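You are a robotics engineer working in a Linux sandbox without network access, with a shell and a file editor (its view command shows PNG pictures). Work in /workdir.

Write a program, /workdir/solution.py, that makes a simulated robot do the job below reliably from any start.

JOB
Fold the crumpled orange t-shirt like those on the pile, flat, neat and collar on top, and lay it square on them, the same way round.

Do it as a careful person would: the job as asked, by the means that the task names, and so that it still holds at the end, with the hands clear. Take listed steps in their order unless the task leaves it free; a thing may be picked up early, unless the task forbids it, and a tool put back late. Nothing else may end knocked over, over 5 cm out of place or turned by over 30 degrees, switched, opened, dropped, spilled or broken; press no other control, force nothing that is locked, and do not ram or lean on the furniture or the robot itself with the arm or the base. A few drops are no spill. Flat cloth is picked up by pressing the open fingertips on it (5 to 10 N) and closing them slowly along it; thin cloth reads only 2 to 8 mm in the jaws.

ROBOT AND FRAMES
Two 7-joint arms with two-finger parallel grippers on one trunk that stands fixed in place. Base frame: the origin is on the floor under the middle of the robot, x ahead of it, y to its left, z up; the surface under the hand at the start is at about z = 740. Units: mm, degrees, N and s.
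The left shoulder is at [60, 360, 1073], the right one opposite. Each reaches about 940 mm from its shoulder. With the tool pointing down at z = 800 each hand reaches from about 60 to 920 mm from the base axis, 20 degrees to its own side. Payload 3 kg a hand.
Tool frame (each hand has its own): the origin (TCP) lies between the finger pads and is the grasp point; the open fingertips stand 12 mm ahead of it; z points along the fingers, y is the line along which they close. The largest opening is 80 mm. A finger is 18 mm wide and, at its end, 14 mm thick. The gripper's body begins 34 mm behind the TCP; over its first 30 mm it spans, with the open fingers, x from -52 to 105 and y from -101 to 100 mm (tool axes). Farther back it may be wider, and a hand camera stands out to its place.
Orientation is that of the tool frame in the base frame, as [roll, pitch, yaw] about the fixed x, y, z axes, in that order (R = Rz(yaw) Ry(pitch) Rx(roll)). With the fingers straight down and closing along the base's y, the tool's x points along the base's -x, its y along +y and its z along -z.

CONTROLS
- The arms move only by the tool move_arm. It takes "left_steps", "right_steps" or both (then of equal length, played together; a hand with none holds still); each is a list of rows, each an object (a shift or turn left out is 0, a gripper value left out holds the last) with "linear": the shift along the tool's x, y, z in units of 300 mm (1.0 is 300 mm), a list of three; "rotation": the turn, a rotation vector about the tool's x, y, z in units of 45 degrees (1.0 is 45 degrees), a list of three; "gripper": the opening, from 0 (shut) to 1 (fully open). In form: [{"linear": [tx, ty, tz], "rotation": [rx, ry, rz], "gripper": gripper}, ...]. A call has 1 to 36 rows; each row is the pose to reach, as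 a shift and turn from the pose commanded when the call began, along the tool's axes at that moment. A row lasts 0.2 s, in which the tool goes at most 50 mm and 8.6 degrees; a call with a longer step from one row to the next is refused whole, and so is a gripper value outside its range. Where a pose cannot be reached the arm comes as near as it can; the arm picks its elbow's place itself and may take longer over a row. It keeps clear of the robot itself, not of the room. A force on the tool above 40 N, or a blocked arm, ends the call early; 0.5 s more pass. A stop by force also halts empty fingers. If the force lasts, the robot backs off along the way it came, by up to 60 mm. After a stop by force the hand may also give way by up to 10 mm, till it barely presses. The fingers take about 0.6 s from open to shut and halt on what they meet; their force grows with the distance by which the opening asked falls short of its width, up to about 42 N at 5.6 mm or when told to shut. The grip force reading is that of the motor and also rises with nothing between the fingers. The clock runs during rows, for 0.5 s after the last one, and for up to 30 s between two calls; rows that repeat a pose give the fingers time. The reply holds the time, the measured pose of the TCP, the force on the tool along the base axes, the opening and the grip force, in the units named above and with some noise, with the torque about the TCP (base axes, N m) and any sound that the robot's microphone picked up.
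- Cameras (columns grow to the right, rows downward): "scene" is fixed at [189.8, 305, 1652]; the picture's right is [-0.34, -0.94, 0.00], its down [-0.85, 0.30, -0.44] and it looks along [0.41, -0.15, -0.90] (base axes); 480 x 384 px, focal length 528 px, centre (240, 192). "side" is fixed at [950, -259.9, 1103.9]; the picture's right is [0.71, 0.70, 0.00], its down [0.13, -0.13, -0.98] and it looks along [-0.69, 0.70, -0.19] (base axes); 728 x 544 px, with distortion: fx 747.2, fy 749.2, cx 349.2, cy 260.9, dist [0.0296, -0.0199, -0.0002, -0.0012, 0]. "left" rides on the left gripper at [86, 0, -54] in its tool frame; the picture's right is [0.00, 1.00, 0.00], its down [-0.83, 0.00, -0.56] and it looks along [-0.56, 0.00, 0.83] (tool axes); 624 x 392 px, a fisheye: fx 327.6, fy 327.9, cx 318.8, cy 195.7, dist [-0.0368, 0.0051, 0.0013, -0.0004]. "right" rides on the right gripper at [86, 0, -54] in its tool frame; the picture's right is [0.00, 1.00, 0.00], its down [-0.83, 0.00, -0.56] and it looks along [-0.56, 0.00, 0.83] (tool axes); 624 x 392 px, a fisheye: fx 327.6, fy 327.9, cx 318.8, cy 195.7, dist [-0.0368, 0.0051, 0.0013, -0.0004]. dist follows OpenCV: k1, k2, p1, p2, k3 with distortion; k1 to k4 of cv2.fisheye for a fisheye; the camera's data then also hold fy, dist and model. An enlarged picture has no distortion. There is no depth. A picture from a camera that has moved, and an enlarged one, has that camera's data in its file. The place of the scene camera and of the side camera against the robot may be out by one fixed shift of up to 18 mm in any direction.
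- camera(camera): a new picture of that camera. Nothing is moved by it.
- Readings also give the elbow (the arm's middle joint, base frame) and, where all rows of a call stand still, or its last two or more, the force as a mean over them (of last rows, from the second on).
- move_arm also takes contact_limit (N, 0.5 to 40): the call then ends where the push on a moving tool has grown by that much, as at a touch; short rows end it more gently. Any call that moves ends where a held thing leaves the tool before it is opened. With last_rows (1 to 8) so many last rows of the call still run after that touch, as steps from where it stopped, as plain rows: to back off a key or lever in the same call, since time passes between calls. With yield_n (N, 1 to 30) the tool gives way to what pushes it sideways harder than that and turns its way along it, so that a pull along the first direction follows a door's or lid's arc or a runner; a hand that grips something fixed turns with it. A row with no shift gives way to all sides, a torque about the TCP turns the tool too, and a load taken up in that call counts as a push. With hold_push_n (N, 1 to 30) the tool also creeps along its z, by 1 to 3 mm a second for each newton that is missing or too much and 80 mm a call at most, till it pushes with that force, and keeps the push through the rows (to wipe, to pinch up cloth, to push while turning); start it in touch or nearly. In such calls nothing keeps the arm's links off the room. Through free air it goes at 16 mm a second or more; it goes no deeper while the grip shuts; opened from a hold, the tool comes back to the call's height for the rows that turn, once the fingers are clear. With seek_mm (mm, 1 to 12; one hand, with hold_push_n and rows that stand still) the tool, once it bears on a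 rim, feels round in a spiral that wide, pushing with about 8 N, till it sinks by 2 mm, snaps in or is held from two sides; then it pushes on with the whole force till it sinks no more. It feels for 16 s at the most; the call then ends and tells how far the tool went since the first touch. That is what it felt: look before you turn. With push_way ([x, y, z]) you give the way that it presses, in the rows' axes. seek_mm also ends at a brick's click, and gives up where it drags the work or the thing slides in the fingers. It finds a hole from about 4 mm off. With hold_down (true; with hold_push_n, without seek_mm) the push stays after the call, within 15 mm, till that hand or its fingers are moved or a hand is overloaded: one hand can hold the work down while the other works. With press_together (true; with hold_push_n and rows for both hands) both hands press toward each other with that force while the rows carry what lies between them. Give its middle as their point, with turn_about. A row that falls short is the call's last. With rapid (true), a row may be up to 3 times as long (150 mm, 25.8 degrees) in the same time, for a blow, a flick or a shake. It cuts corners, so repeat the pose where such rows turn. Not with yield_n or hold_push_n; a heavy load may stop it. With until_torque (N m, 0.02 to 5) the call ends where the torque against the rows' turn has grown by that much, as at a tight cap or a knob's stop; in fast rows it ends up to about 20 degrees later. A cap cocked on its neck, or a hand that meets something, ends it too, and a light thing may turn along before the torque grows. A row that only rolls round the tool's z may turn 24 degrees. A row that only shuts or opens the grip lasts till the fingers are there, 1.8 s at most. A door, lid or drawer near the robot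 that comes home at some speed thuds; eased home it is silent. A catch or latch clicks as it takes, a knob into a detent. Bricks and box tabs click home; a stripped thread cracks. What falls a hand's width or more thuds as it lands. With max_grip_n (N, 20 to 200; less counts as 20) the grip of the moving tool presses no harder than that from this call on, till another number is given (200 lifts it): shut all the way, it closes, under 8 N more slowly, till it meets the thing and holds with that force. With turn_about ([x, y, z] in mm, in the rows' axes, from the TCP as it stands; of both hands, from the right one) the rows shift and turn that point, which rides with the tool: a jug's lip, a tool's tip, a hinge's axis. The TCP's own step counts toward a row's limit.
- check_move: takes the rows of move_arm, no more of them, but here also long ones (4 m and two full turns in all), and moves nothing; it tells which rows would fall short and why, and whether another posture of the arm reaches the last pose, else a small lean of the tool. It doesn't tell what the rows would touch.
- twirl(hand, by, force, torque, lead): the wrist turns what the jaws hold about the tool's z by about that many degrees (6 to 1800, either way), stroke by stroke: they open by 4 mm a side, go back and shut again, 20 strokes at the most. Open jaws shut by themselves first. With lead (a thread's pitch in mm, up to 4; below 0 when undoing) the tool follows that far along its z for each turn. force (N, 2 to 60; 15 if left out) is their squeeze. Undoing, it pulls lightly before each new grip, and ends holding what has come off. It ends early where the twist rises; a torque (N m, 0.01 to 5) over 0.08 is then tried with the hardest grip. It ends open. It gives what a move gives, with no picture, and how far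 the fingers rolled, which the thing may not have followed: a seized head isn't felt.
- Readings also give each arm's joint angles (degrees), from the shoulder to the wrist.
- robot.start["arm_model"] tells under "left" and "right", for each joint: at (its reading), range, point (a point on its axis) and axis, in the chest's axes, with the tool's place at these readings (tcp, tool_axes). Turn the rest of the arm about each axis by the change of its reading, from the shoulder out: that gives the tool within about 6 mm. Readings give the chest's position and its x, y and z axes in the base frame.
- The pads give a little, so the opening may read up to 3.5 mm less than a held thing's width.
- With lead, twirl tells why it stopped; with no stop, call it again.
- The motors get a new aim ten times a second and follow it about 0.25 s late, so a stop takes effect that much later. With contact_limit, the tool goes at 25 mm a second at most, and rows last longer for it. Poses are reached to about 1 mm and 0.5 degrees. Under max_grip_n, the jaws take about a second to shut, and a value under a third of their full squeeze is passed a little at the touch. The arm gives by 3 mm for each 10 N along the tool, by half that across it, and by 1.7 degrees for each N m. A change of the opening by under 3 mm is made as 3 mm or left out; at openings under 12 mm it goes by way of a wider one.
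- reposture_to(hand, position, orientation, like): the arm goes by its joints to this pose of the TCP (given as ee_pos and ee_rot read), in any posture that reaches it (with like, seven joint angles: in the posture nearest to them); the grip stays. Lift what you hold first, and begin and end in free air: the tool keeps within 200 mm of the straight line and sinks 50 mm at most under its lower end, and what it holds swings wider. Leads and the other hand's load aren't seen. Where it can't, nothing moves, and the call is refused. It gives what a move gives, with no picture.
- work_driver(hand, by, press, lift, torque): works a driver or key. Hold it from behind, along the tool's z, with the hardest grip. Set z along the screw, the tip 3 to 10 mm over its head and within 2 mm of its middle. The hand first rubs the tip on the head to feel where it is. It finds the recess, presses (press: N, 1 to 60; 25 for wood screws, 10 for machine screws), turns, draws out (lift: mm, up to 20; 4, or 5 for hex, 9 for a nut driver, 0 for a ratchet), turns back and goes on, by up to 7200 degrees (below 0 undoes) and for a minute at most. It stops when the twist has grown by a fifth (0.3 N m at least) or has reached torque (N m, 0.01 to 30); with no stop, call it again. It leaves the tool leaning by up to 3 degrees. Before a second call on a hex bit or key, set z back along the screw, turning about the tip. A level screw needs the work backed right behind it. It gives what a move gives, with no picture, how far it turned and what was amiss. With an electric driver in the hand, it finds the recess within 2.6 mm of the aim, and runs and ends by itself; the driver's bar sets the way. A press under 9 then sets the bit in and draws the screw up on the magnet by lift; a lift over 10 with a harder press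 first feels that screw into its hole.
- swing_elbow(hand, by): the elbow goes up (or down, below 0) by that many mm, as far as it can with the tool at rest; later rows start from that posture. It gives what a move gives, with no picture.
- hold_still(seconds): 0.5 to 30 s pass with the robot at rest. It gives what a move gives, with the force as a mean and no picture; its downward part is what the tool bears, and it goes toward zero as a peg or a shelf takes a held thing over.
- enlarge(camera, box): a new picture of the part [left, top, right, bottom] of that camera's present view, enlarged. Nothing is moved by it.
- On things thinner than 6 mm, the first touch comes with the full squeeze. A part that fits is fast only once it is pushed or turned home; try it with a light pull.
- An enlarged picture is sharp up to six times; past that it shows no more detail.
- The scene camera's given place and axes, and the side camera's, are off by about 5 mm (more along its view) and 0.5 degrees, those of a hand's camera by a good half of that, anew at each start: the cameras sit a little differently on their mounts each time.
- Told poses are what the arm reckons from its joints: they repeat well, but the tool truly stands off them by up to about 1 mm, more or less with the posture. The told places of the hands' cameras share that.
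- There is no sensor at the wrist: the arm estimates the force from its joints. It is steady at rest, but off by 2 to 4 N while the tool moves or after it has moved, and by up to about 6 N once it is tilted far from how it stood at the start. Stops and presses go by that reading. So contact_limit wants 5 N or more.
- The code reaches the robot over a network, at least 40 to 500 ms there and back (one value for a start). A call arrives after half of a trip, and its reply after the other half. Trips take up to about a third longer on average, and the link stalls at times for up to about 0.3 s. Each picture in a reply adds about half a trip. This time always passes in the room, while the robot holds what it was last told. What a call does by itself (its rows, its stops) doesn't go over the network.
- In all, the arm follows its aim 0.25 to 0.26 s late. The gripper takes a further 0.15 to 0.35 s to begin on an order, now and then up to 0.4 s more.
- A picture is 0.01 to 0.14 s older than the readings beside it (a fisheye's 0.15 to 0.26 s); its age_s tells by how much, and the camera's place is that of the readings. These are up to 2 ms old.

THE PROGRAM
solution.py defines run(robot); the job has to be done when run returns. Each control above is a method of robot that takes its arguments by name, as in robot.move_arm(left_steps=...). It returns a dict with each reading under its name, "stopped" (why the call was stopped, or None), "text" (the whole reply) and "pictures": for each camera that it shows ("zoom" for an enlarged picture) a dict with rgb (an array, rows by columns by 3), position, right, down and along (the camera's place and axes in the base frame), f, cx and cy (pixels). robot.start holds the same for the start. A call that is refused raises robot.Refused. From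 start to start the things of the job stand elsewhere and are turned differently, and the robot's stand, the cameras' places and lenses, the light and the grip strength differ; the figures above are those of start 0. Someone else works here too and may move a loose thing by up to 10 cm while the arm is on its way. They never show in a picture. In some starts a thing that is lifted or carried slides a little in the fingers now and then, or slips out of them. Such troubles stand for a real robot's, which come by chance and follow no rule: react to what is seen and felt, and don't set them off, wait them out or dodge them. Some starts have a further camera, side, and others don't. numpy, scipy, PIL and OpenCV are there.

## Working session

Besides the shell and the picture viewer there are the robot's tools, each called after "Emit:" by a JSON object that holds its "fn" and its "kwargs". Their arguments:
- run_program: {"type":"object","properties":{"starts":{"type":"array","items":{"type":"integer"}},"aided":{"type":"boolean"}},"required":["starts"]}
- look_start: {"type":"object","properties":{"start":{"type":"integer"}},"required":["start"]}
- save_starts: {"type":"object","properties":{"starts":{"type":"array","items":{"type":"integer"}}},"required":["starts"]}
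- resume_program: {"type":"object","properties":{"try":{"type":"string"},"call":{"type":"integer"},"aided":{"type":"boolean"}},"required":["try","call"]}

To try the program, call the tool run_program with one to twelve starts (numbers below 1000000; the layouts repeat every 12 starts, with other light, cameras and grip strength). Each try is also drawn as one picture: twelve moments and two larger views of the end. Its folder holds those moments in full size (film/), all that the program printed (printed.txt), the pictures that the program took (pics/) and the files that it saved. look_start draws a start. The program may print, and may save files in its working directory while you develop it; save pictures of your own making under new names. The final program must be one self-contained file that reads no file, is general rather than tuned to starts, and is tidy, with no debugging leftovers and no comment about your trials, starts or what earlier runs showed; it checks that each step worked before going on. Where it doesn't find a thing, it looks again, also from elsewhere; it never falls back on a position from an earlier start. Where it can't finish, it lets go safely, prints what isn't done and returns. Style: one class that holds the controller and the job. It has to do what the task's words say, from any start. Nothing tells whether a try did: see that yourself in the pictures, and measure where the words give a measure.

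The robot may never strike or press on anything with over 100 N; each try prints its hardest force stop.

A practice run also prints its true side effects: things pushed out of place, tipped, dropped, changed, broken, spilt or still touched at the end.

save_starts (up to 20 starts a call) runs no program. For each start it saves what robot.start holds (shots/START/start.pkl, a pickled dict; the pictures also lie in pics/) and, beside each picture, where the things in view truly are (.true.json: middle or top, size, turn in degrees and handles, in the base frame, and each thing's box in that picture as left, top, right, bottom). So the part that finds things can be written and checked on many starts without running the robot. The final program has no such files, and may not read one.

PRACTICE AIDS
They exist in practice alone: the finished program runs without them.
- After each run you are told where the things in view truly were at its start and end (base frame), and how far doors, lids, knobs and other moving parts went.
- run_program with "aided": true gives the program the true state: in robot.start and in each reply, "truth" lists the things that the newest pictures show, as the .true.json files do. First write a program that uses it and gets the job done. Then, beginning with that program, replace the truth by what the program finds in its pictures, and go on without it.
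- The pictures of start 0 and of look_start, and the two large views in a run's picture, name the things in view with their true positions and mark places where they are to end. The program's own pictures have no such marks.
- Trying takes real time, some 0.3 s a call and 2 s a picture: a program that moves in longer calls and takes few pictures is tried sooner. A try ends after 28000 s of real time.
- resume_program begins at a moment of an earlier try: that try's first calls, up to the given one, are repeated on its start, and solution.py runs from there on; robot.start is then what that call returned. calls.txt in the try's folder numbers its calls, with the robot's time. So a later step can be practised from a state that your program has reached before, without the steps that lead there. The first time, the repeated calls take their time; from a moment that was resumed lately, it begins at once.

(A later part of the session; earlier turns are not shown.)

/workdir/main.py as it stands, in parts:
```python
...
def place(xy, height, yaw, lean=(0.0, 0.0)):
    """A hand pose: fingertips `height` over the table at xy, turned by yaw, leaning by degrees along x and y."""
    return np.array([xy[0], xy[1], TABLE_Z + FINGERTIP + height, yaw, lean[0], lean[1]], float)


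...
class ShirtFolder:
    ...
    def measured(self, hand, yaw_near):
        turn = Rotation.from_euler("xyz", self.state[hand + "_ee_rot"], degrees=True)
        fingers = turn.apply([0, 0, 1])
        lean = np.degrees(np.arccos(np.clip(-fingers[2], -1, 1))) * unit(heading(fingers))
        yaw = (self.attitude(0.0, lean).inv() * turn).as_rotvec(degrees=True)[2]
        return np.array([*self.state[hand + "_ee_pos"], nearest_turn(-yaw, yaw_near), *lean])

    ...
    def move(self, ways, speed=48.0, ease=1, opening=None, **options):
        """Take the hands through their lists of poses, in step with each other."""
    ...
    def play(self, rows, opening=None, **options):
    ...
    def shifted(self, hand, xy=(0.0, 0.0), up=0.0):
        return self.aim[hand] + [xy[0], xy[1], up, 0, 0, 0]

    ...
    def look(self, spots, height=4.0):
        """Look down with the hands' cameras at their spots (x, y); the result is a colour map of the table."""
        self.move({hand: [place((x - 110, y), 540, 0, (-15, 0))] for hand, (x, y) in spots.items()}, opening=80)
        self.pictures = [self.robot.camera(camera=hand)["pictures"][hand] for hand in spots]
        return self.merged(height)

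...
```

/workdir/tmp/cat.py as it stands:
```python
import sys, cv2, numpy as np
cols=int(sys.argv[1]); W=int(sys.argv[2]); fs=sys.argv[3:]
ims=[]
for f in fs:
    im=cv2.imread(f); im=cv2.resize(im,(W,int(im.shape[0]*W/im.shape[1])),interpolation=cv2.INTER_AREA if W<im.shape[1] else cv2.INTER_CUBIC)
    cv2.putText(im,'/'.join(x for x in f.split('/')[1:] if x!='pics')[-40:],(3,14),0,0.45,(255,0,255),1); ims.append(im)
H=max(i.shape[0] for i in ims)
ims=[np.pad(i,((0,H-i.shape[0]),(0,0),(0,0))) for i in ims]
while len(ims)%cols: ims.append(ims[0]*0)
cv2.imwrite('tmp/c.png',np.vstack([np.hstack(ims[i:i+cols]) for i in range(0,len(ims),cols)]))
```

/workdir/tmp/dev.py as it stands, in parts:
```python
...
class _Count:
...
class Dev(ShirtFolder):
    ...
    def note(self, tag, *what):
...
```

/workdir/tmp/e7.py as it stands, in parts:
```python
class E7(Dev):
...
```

View /workdir/tmp/d.png

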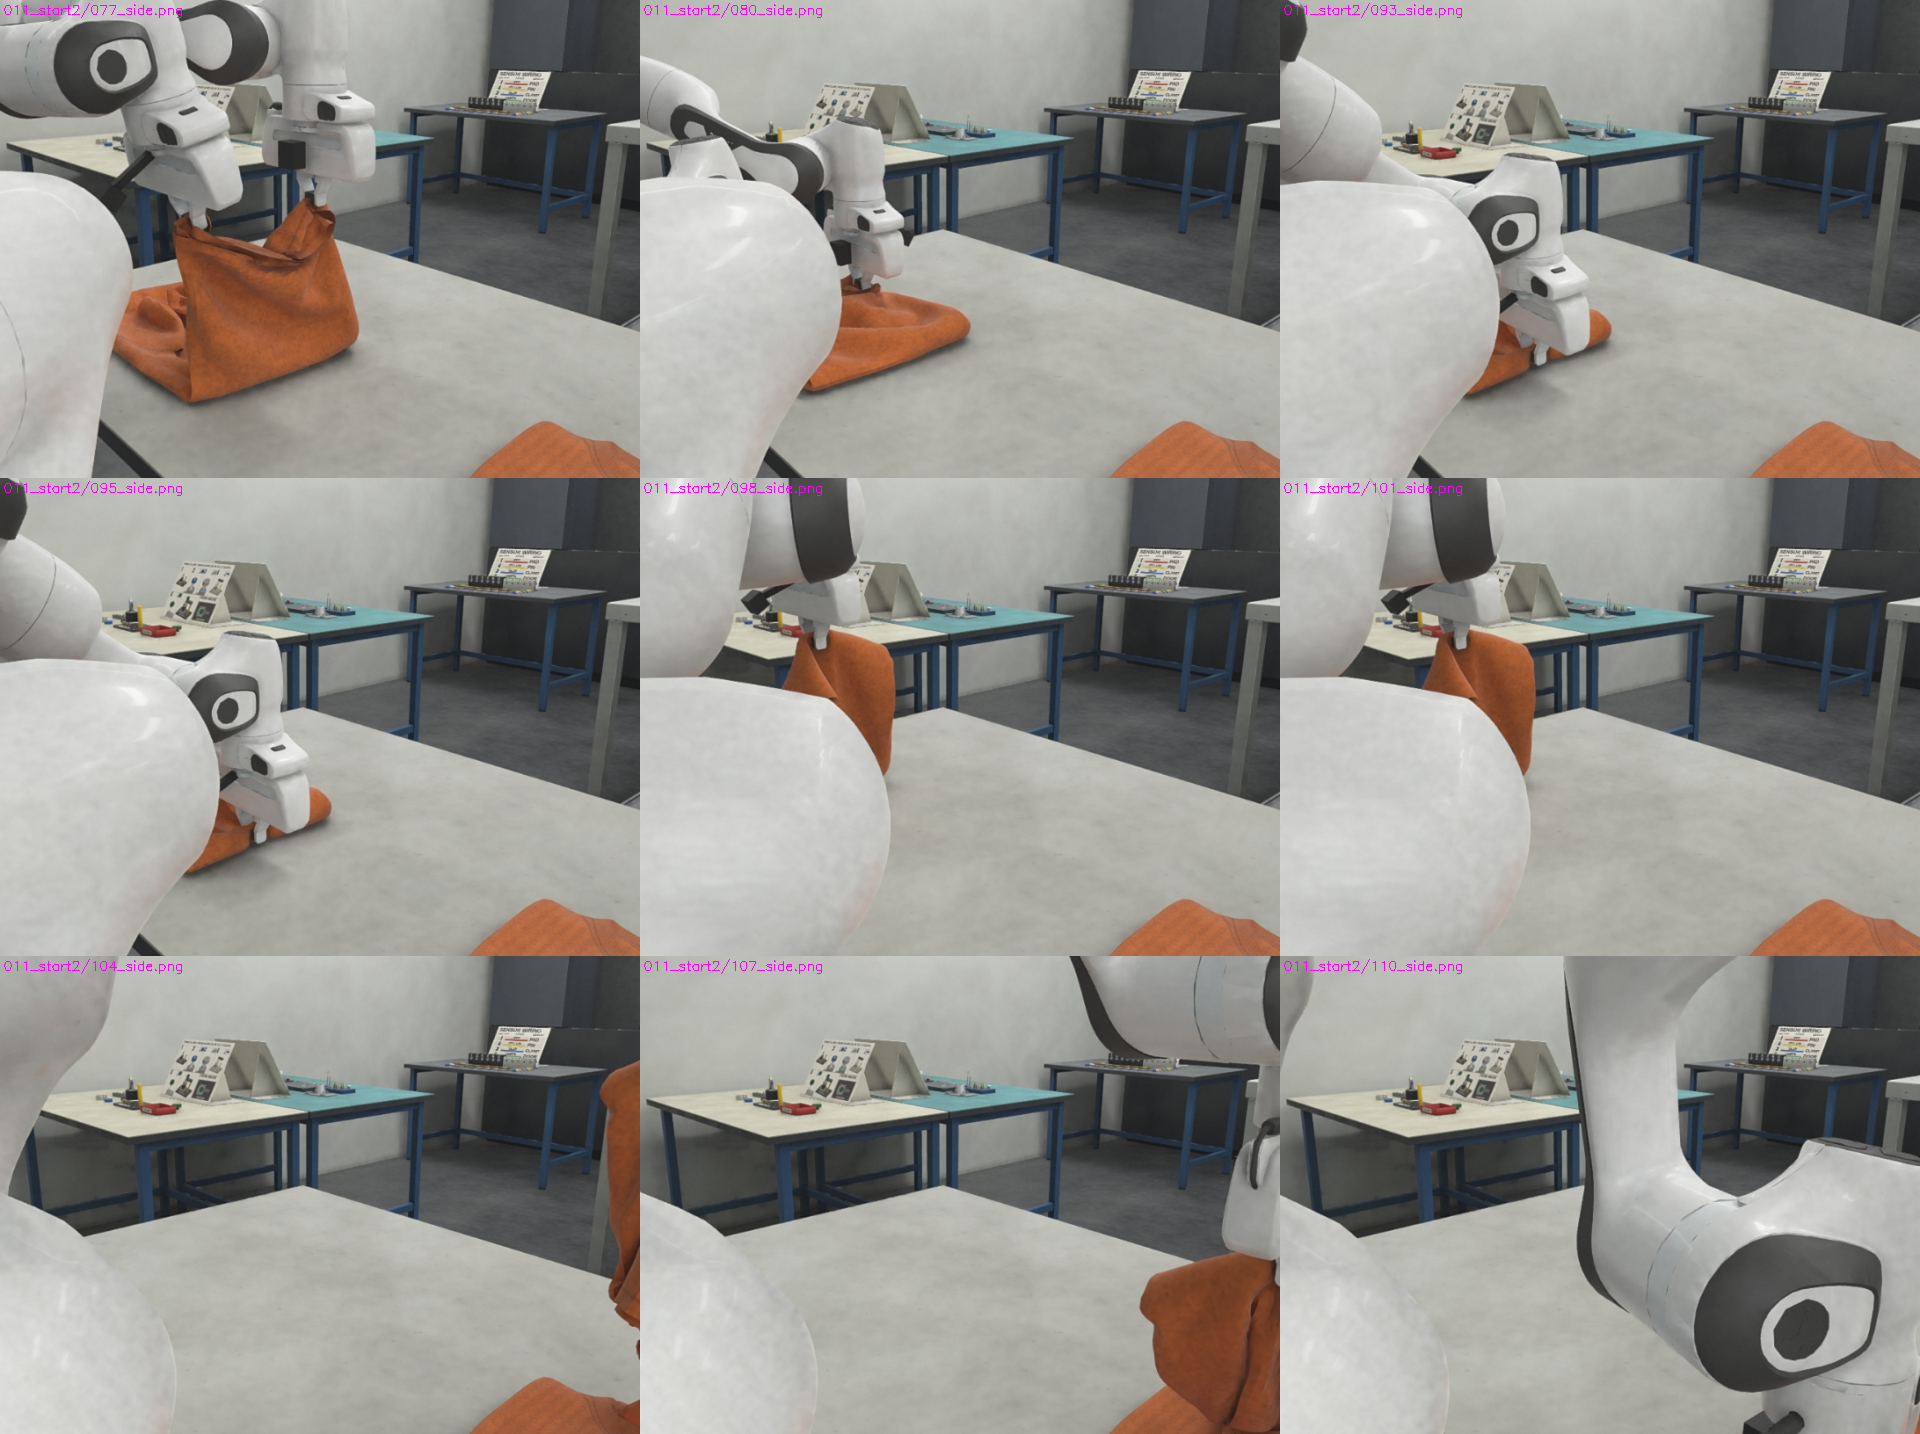

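View /workdir/runs/011_start2/film.png

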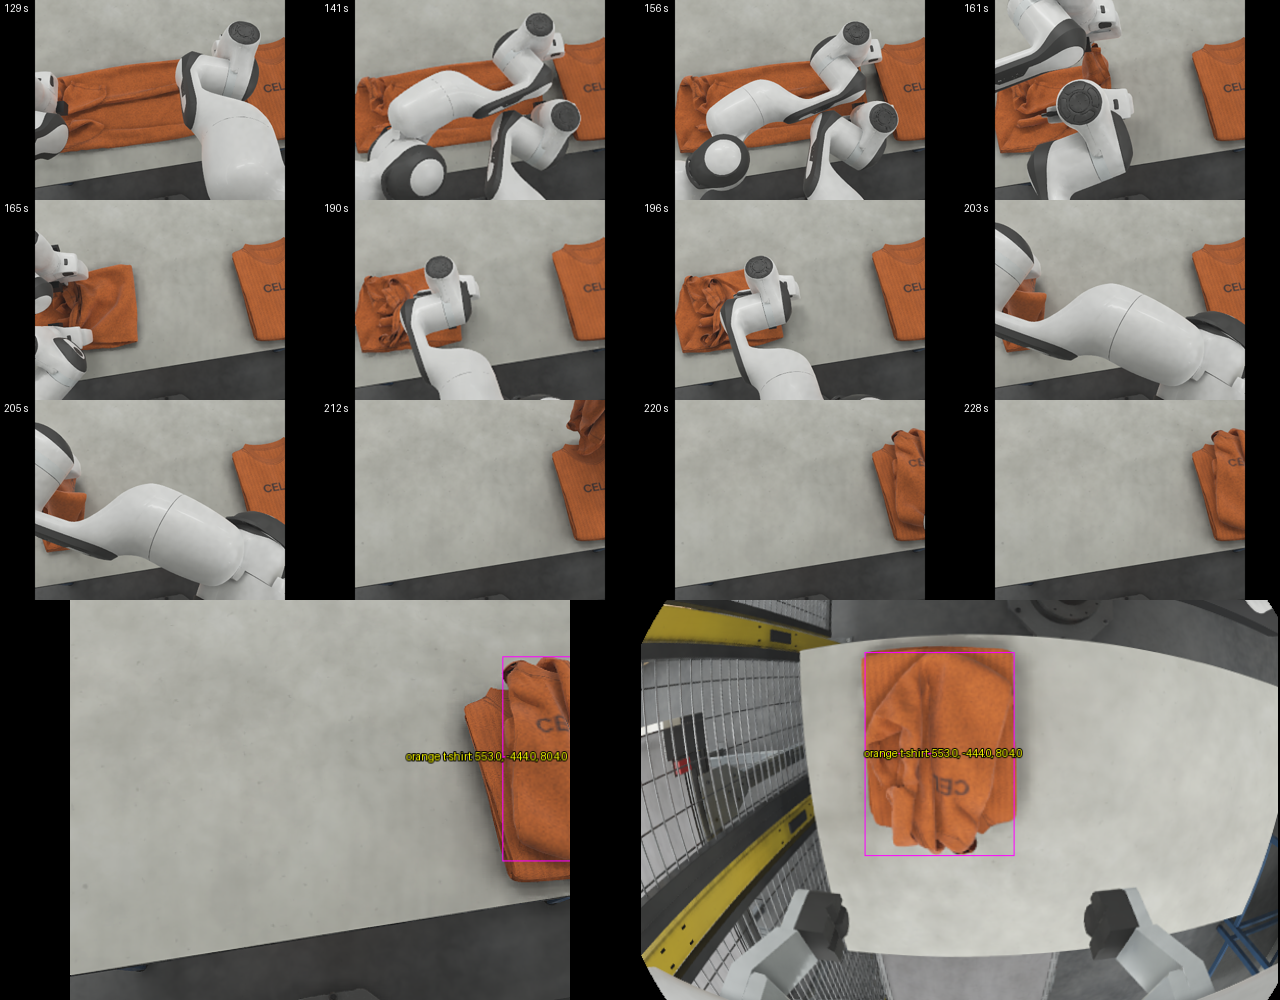

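```bash
cd /workdir
cat > tmp/e8.py <<'E'

def run(robot):
    s = E7(_Count(robot)); h="right"
    s.move({"left":[place((450,500),400,0)]})
    s.move({h:[place((630,-150),100,0)]}, opening=40)
    s.state = s.robot.swing_elbow(hand=h, by=300); s.note("move")
    for xy, op, mode, force in (((630,-170),40,"pos",2.2),((630,-70),40,"push",10),((630,60),60,"push",10),((630,-170),60,"pos",3.5),((630,-60),60,"push",5),
                                ((515,-150),40,"pos",2.2),((515,-50),30,"push",10),((515,60),40,"push",10)):
        s.note("TEST", xy, op, mode, force)
        s.move({h:[s.shifted(h,up=20), place(xy,40,0), place(xy,12,0)]}, opening=op)
        if mode=="pos":
            s.move({h:[place(xy,0.6,0)]}, speed=2.5, contact_limit=9)
            p=s.aim[h].copy(); p[2]=s.state[h+"_ee_pos"][2]-force
            s.play({h:[p]}, op/2); s.play({h:[p]}, 0.0)
        else:
            rows=[{"gripper":op/80}]*5+[{"gripper":float(o)/80} for o in np.arange(op-8,11,-8)]+[{"gripper":0.0}]
            s.state=s.robot.move_arm(right_steps=rows, hold_push_n=force); s.note("move")
            s.aim[h]=s.measured(h,0)
        s.move({h:[s.shifted(h,up=30)]}, speed=15)
        s.robot.camera(camera=h)
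        s.move({h:[s.shifted(h,up=-30)]}, speed=15)
        s.play({h:[s.aim[h]]}, op+4)
    s.move({h:[s.shifted(h,up=80)]})
    s.look({h:(600,-100)})
E
cat main.py tmp/dev.py tmp/e7.py tmp/e8.py > solution.py
```

```text
(no output)
```

Emit:
{"fn": "resume_program", "kwargs": {"try": "006_start2", "call": 44, "aided": true}}

```text
start 2: the program ran to its end; ended at 251 s after 60 calls; force stops 0; side effects: none; picture: runs/012_start2/film.png
truly, at the start (base frame, mm): orange t-shirt middle [577.0, 43.0, 768.0], its own corners (two of the hem, then the upper outer ends) [[457.0, -154.0, 745.0], [447.0, 289.0, 742.0], [691.0, 54.0, 745.0], [653.0, -12.0, 741.0]], the middle of its top edge [643.0, 56.0, 779.0], 27% lying open; folded orange t-shirt middle [530.0, -444.0, 769.0], turned -89.0 degrees; folded orange t-shirt middle [536.0, -452.0, 749.0], turned -91.0 degrees
truly, at the end (base frame, mm): orange t-shirt middle [559.0, 77.0, 749.0], its own corners (two of the hem, then the upper outer ends) [[566.0, -235.0, 751.0], [473.0, -241.0, 756.0], [524.0, 269.0, 763.0], [634.0, 219.0, 750.0]], the middle of its top edge [623.0, 359.0, 742.0], 49% lying open
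```

```bash
cd /workdir; cat runs/012_start2/log.txt | sed 's/ l\[.* r\[/ r[/' | cut -c1-330; python tmp/cat.py 3 640 $(ls runs/012_start2/pics/*right.png | tail -9)
```

```text
  #1 t=134.1 (7) r[490,-154,1292] F[0,-1,0] o79.9 j[-110,87,111,17]
  #2 t=137.1 (8) r[628,-148,852] F[0,0,-1] o40.0 j[-127,112,49,49]
  #3 t=138.5 (9) r[628,-148,852] F[0,0,1] o40.0 j[-140,113,43,42]
TEST (630, -170) 40 pos 2.2
  #4 t=140.2 (11) r[628,-169,764] F[0,0,0] o40.0 j[-130,110,46,55]
  #5 t=142.4 (22) r[629,-168,757] F[-1,-1,2] o40.0 j[-129,109,48,56]
  #6 t=144.0 (32) r[629,-168,756] F[-1,-1,7] o19.6 j[-129,109,48,56]
  #7 t=146.2 (45) r[629,-168,756] F[-1,1,7] o3.7 j[-129,109,48,56]
  #8 t=147.4 (53) r[628,-169,784] F[0,1,0] o3.7 j[-126,110,50,55]
  #10 t=149.2 (65) r[629,-168,756] F[-2,0,6] o3.7 j[-128,109,48,56]
  #11 t=151.4 (77) r[629,-168,758] F[0,0,1] o43.3 j[-128,109,48,56]
TEST (630, -70) 40 push 10
  #12 t=154.0 (89) r[629,-70,763] F[0,0,0] o38.5 j[-125,100,54,62]
  #13 t=161.9 (129) r[631,-70,756] F[-1,0,10] o6.3 j[-126,99,54,62]
  #14 t=163.6 (137) r[630,-71,781] F[0,0,-1] o3.0 j[-123,101,55,62]
  #16 t=165.3 (146) r[631,-70,756] F[-1,-1,11] o2.6 j[-124,99,55,63]
  #17 t=168.4 (160) r[631,-70,758] F[0,0,1] o43.7 j[-124,99,55,63]
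TEST (630, 60) 60 push 10
  #18 t=170.2 (165) r[628,41,784] F[0,0,-1] o59.6 j[-92,85,87,69]
  #19 t=171.4 (166) r[628,40,777] F[0,-1,0] o59.6 j[-93,85,87,69]
  #20 t=172.6 (167) r[629,41,807] F[1,0,-1] o59.6 j[-95,85,85,69]
  #22 t=174.4 (169) r[628,41,777] F[0,-1,-1] o59.6 j[-93,84,87,69]
  #23 t=175.8 (169) r[628,41,777] F[-1,-1,-1] o63.6 j[-93,84,87,69]
TEST (630, -170) 60 pos 3.5
  #24 t=178.2 (172) r[630,-169,764] F[0,0,0] o59.6 j[-106,108,73,62]
  #25 t=180.5 (183) r[631,-168,757] F[0,-1,3] o59.6 j[-107,107,72,62]
  #26 t=182.0 (190) r[630,-169,756] F[1,-1,8] o28.9 j[-107,107,72,61]
  #27 t=187.8 (216) r[631,-168,757] F[-2,-1,8] o7.8 j[-107,107,72,62]
  #28 t=189.0 (222) r[630,-169,783] F[0,0,-1] o7.8 j[-105,108,74,62]
  #30 t=190.7 (231) r[630,-168,757] F[0,-1,8] o7.4 j[-107,107,72,62]
  #31 t=193.9 (247) r[630,-168,758] F[0,0,0] o63.3 j[-107,107,72,62]
TEST (630, -60) 60 push 5
  #32 t=195.9 (255) r[629,-61,763] F[-1,-1,0] o58.5 j[-106,98,74,67]
  #33 t=200.1 (275) r[630,-60,758] F[-1,1,5] o7.8 j[-106,97,73,67]
  #34 t=201.3 (282) r[629,-60,785] F[-1,0,-1] o7.4 j[-104,99,75,67]
  #36 t=203.0 (292) r[630,-60,759] F[-1,-1,10] o7.4 j[-107,98,73,67]
  #37 t=206.0 (306) r[630,-60,761] F[0,0,0] o64.0 j[-106,98,73,67]
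TEST (515, -150) 40 pos 2.2
  #38 t=208.0 (315) r[514,-151,761] F[-1,0,0] o40.0 j[-108,128,69,75]
  #39 t=210.1 (324) r[515,-151,755] F[-1,0,1] o40.0 j[-109,127,68,75]
  #40 t=211.6 (331) r[515,-151,755] F[-1,1,6] o17.8 j[-109,127,68,75]
  #41 t=213.7 (340) r[514,-151,755] F[-1,0,5] o4.4 j[-109,127,68,75]
  #42 t=214.9 (345) r[514,-151,781] F[0,0,0] o4.1 j[-106,129,70,74]
  #44 t=216.6 (353) r[515,-150,754] F[0,-1,7] o4.1 j[-109,127,68,75]
  #45 t=218.8 (362) r[515,-150,756] F[0,0,1] o44.0 j[-109,127,68,75]
TEST (515, -50) 30 push 10
  #46 t=220.7 (369) r[514,-50,763] F[0,-1,0] o30.0 j[-108,118,70,80]
  #47 t=224.5 (387) r[515,-49,754] F[0,0,9] o4.1 j[-108,118,70,81]
  #48 t=225.9 (395) r[514,-50,779] F[-1,-1,0] o4.1 j[-106,119,71,81]
  #50 t=227.6 (406) r[515,-49,754] F[-1,-2,12] o4.1 j[-109,118,69,81]
  #51 t=230.0 (417) r[515,-50,755] F[-1,0,0] o34.0 j[-109,118,69,81]
TEST (515, 60) 40 push 10
  #52 t=231.9 (424) r[514,59,759] F[-1,0,1] o40.0 j[-107,103,72,84]
  #53 t=240.6 (464) r[515,60,754] F[-2,0,10] o5.5 j[-108,103,71,84]
  #54 t=241.9 (471) r[514,59,779] F[0,1,-1] o5.5 j[-106,104,72,84]
  #56 t=243.7 (486) r[514,61,754] F[-2,-2,10] o5.5 j[-108,103,70,84]
  #57 t=246.0 (498) r[514,61,755] F[0,0,0] o44.4 j[-108,103,71,84]
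  #58 t=247.3 (503) r[514,59,829] F[0,-1,0] o44.4 j[-102,106,75,83]
  #59 t=250.5 (504) r[490,-98,1288] F[1,0,1] o79.9 j[-65,79,123,70]
```

View /workdir/tmp/c.png

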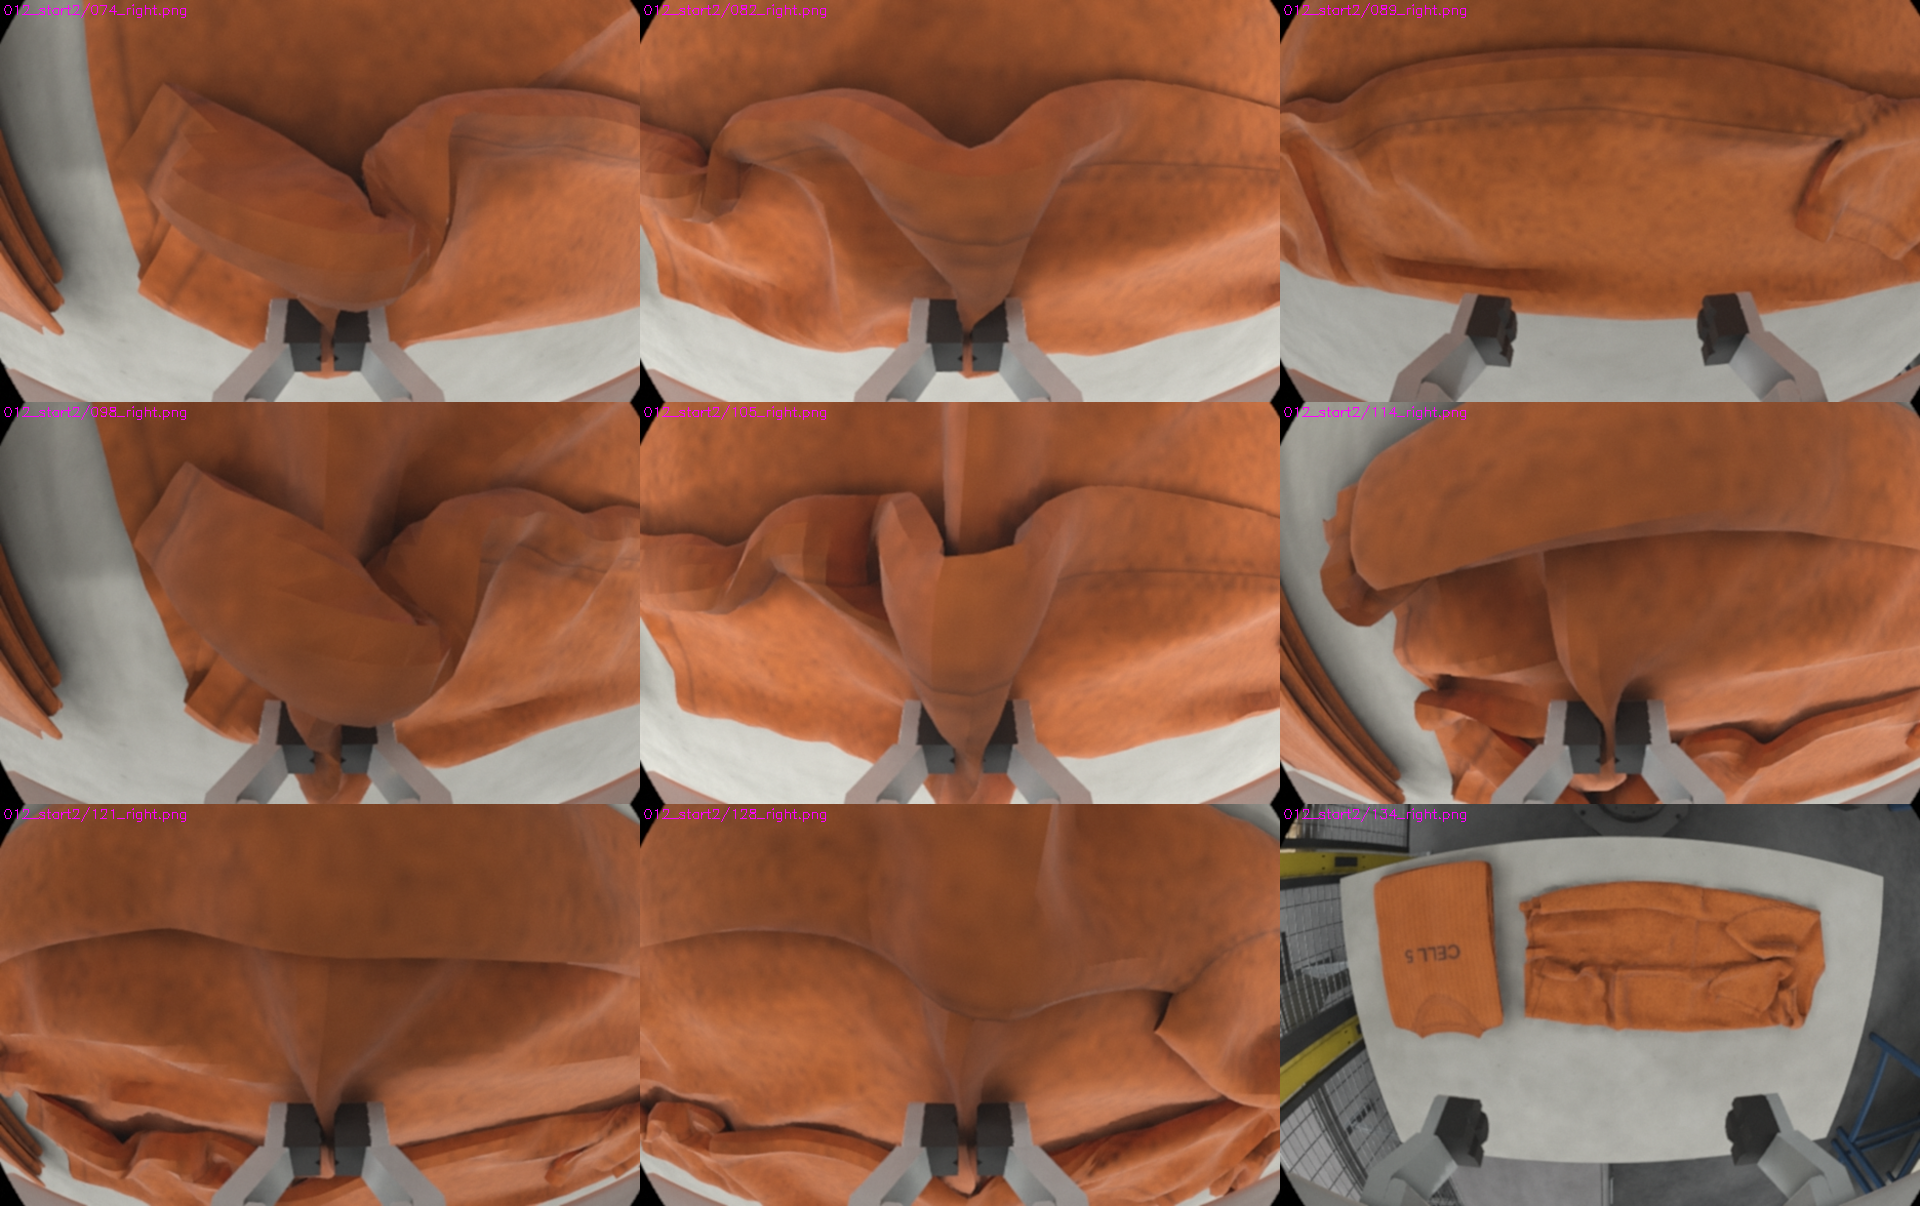

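```bash
cd /workdir
cat > tmp/chain.py <<'E'
import numpy as np, cv2
def sim(rows, L=0.565, drag=1.3, visc=0.3, n=20, row_t=0.2, mu=0.5, draw=None):
    rows=np.array(rows,float)/1000; dt=0.002; l=L/n
    p=np.array([rows[0]-[0,l*i] for i in range(n+1)]); v=np.zeros_like(p); a=rows[0].copy(); b=a.copy()
    T=(len(rows)-1)*row_t+0.6; land=None; fr=[]
    for k in range(int(T/dt)):
        t=k*dt/row_t
        g=np.array([np.interp(t,np.arange(len(rows)),rows[:,i]) for i in (0,1)])
        a+=(g-a)*dt/0.07; b+=(a-b)*dt/0.07
        tg=np.gradient(p,axis=0); tg/=np.linalg.norm(tg,axis=1)[:,None]+1e-9; nr=tg[:,::-1]*[1,-1]
        vn=(v*nr).sum(1)
        v+=dt*(np.array([0,-9.81])-(drag*abs(vn)*vn)[:,None]*nr-visc*v)
        q=p+v*dt; q[0]=b
        for it in range(12):
            for o in (0,1):
                i=np.arange(o,n,2); d=q[i+1]-q[i]; m=np.linalg.norm(d,axis=1)[:,None]; c=d*(m-l)/m/2
                q[i]+=c; q[i+1]-=c; q[0]=b
        pen=np.maximum(-q[:,1],0); dx=q[:,0]-p[:,0]; q[:,0]-=np.clip(dx,-mu*pen,mu*pen); q[:,1]+=pen
        v=(q-p)/dt; p=q
        if land is None and p[-1,1]<0.003: land=(round(t,1),round(p[-1,0]*1000), round(p[:,0].max()*1000))
        if k%50==0: fr.append(p.copy())
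    im=np.full((260,400,3),255,np.uint8)
    for i,f in enumerate(fr): cv2.polylines(im,[np.int32(np.c_[(f[:,0]+0.7)*330,250-f[:,1]*330])],False,(int(255*i/len(fr)),0,255-int(255*i/len(fr))),1)
    cv2.putText(im,str((land,round(p[-1,0]*1000))),(3,12),0,0.4,(0,0,0),1)
    return im
L=565
tail=[(-280,160),(-370,120),(-450,90),(-520,60),(-570,45)]
A=[(-380,L+40),(-260,L+40),(-125,L+20),(-20,L-60),(0,L-190),(-60,L-300),(-170,L-360)]+tail
B=[(-400,L+25),(-265,L+25),(-125,L+25),(0,L-10),(0,L-150),(-60,L-270),(-170,L-340)]+tail
C=[(-400,L+25),(-265,L+25),(-125,L+25),(0,L+10),(-50,L-110),(-140,L-210),(-230,L-290),(-320,L-360),(-400,140),(-470,90),(-530,60),(-570,45)]
cv2.imwrite('tmp/c.png',np.vstack([np.hstack([sim(r,visc=vi,row_t=rt) for r in (A,B,C)]) for vi,rt in ((0.3,0.2),(2,0.2),(0.3,0.3),(2,0.3))]))
E
python tmp/chain.py
```

```text
(no output)
```

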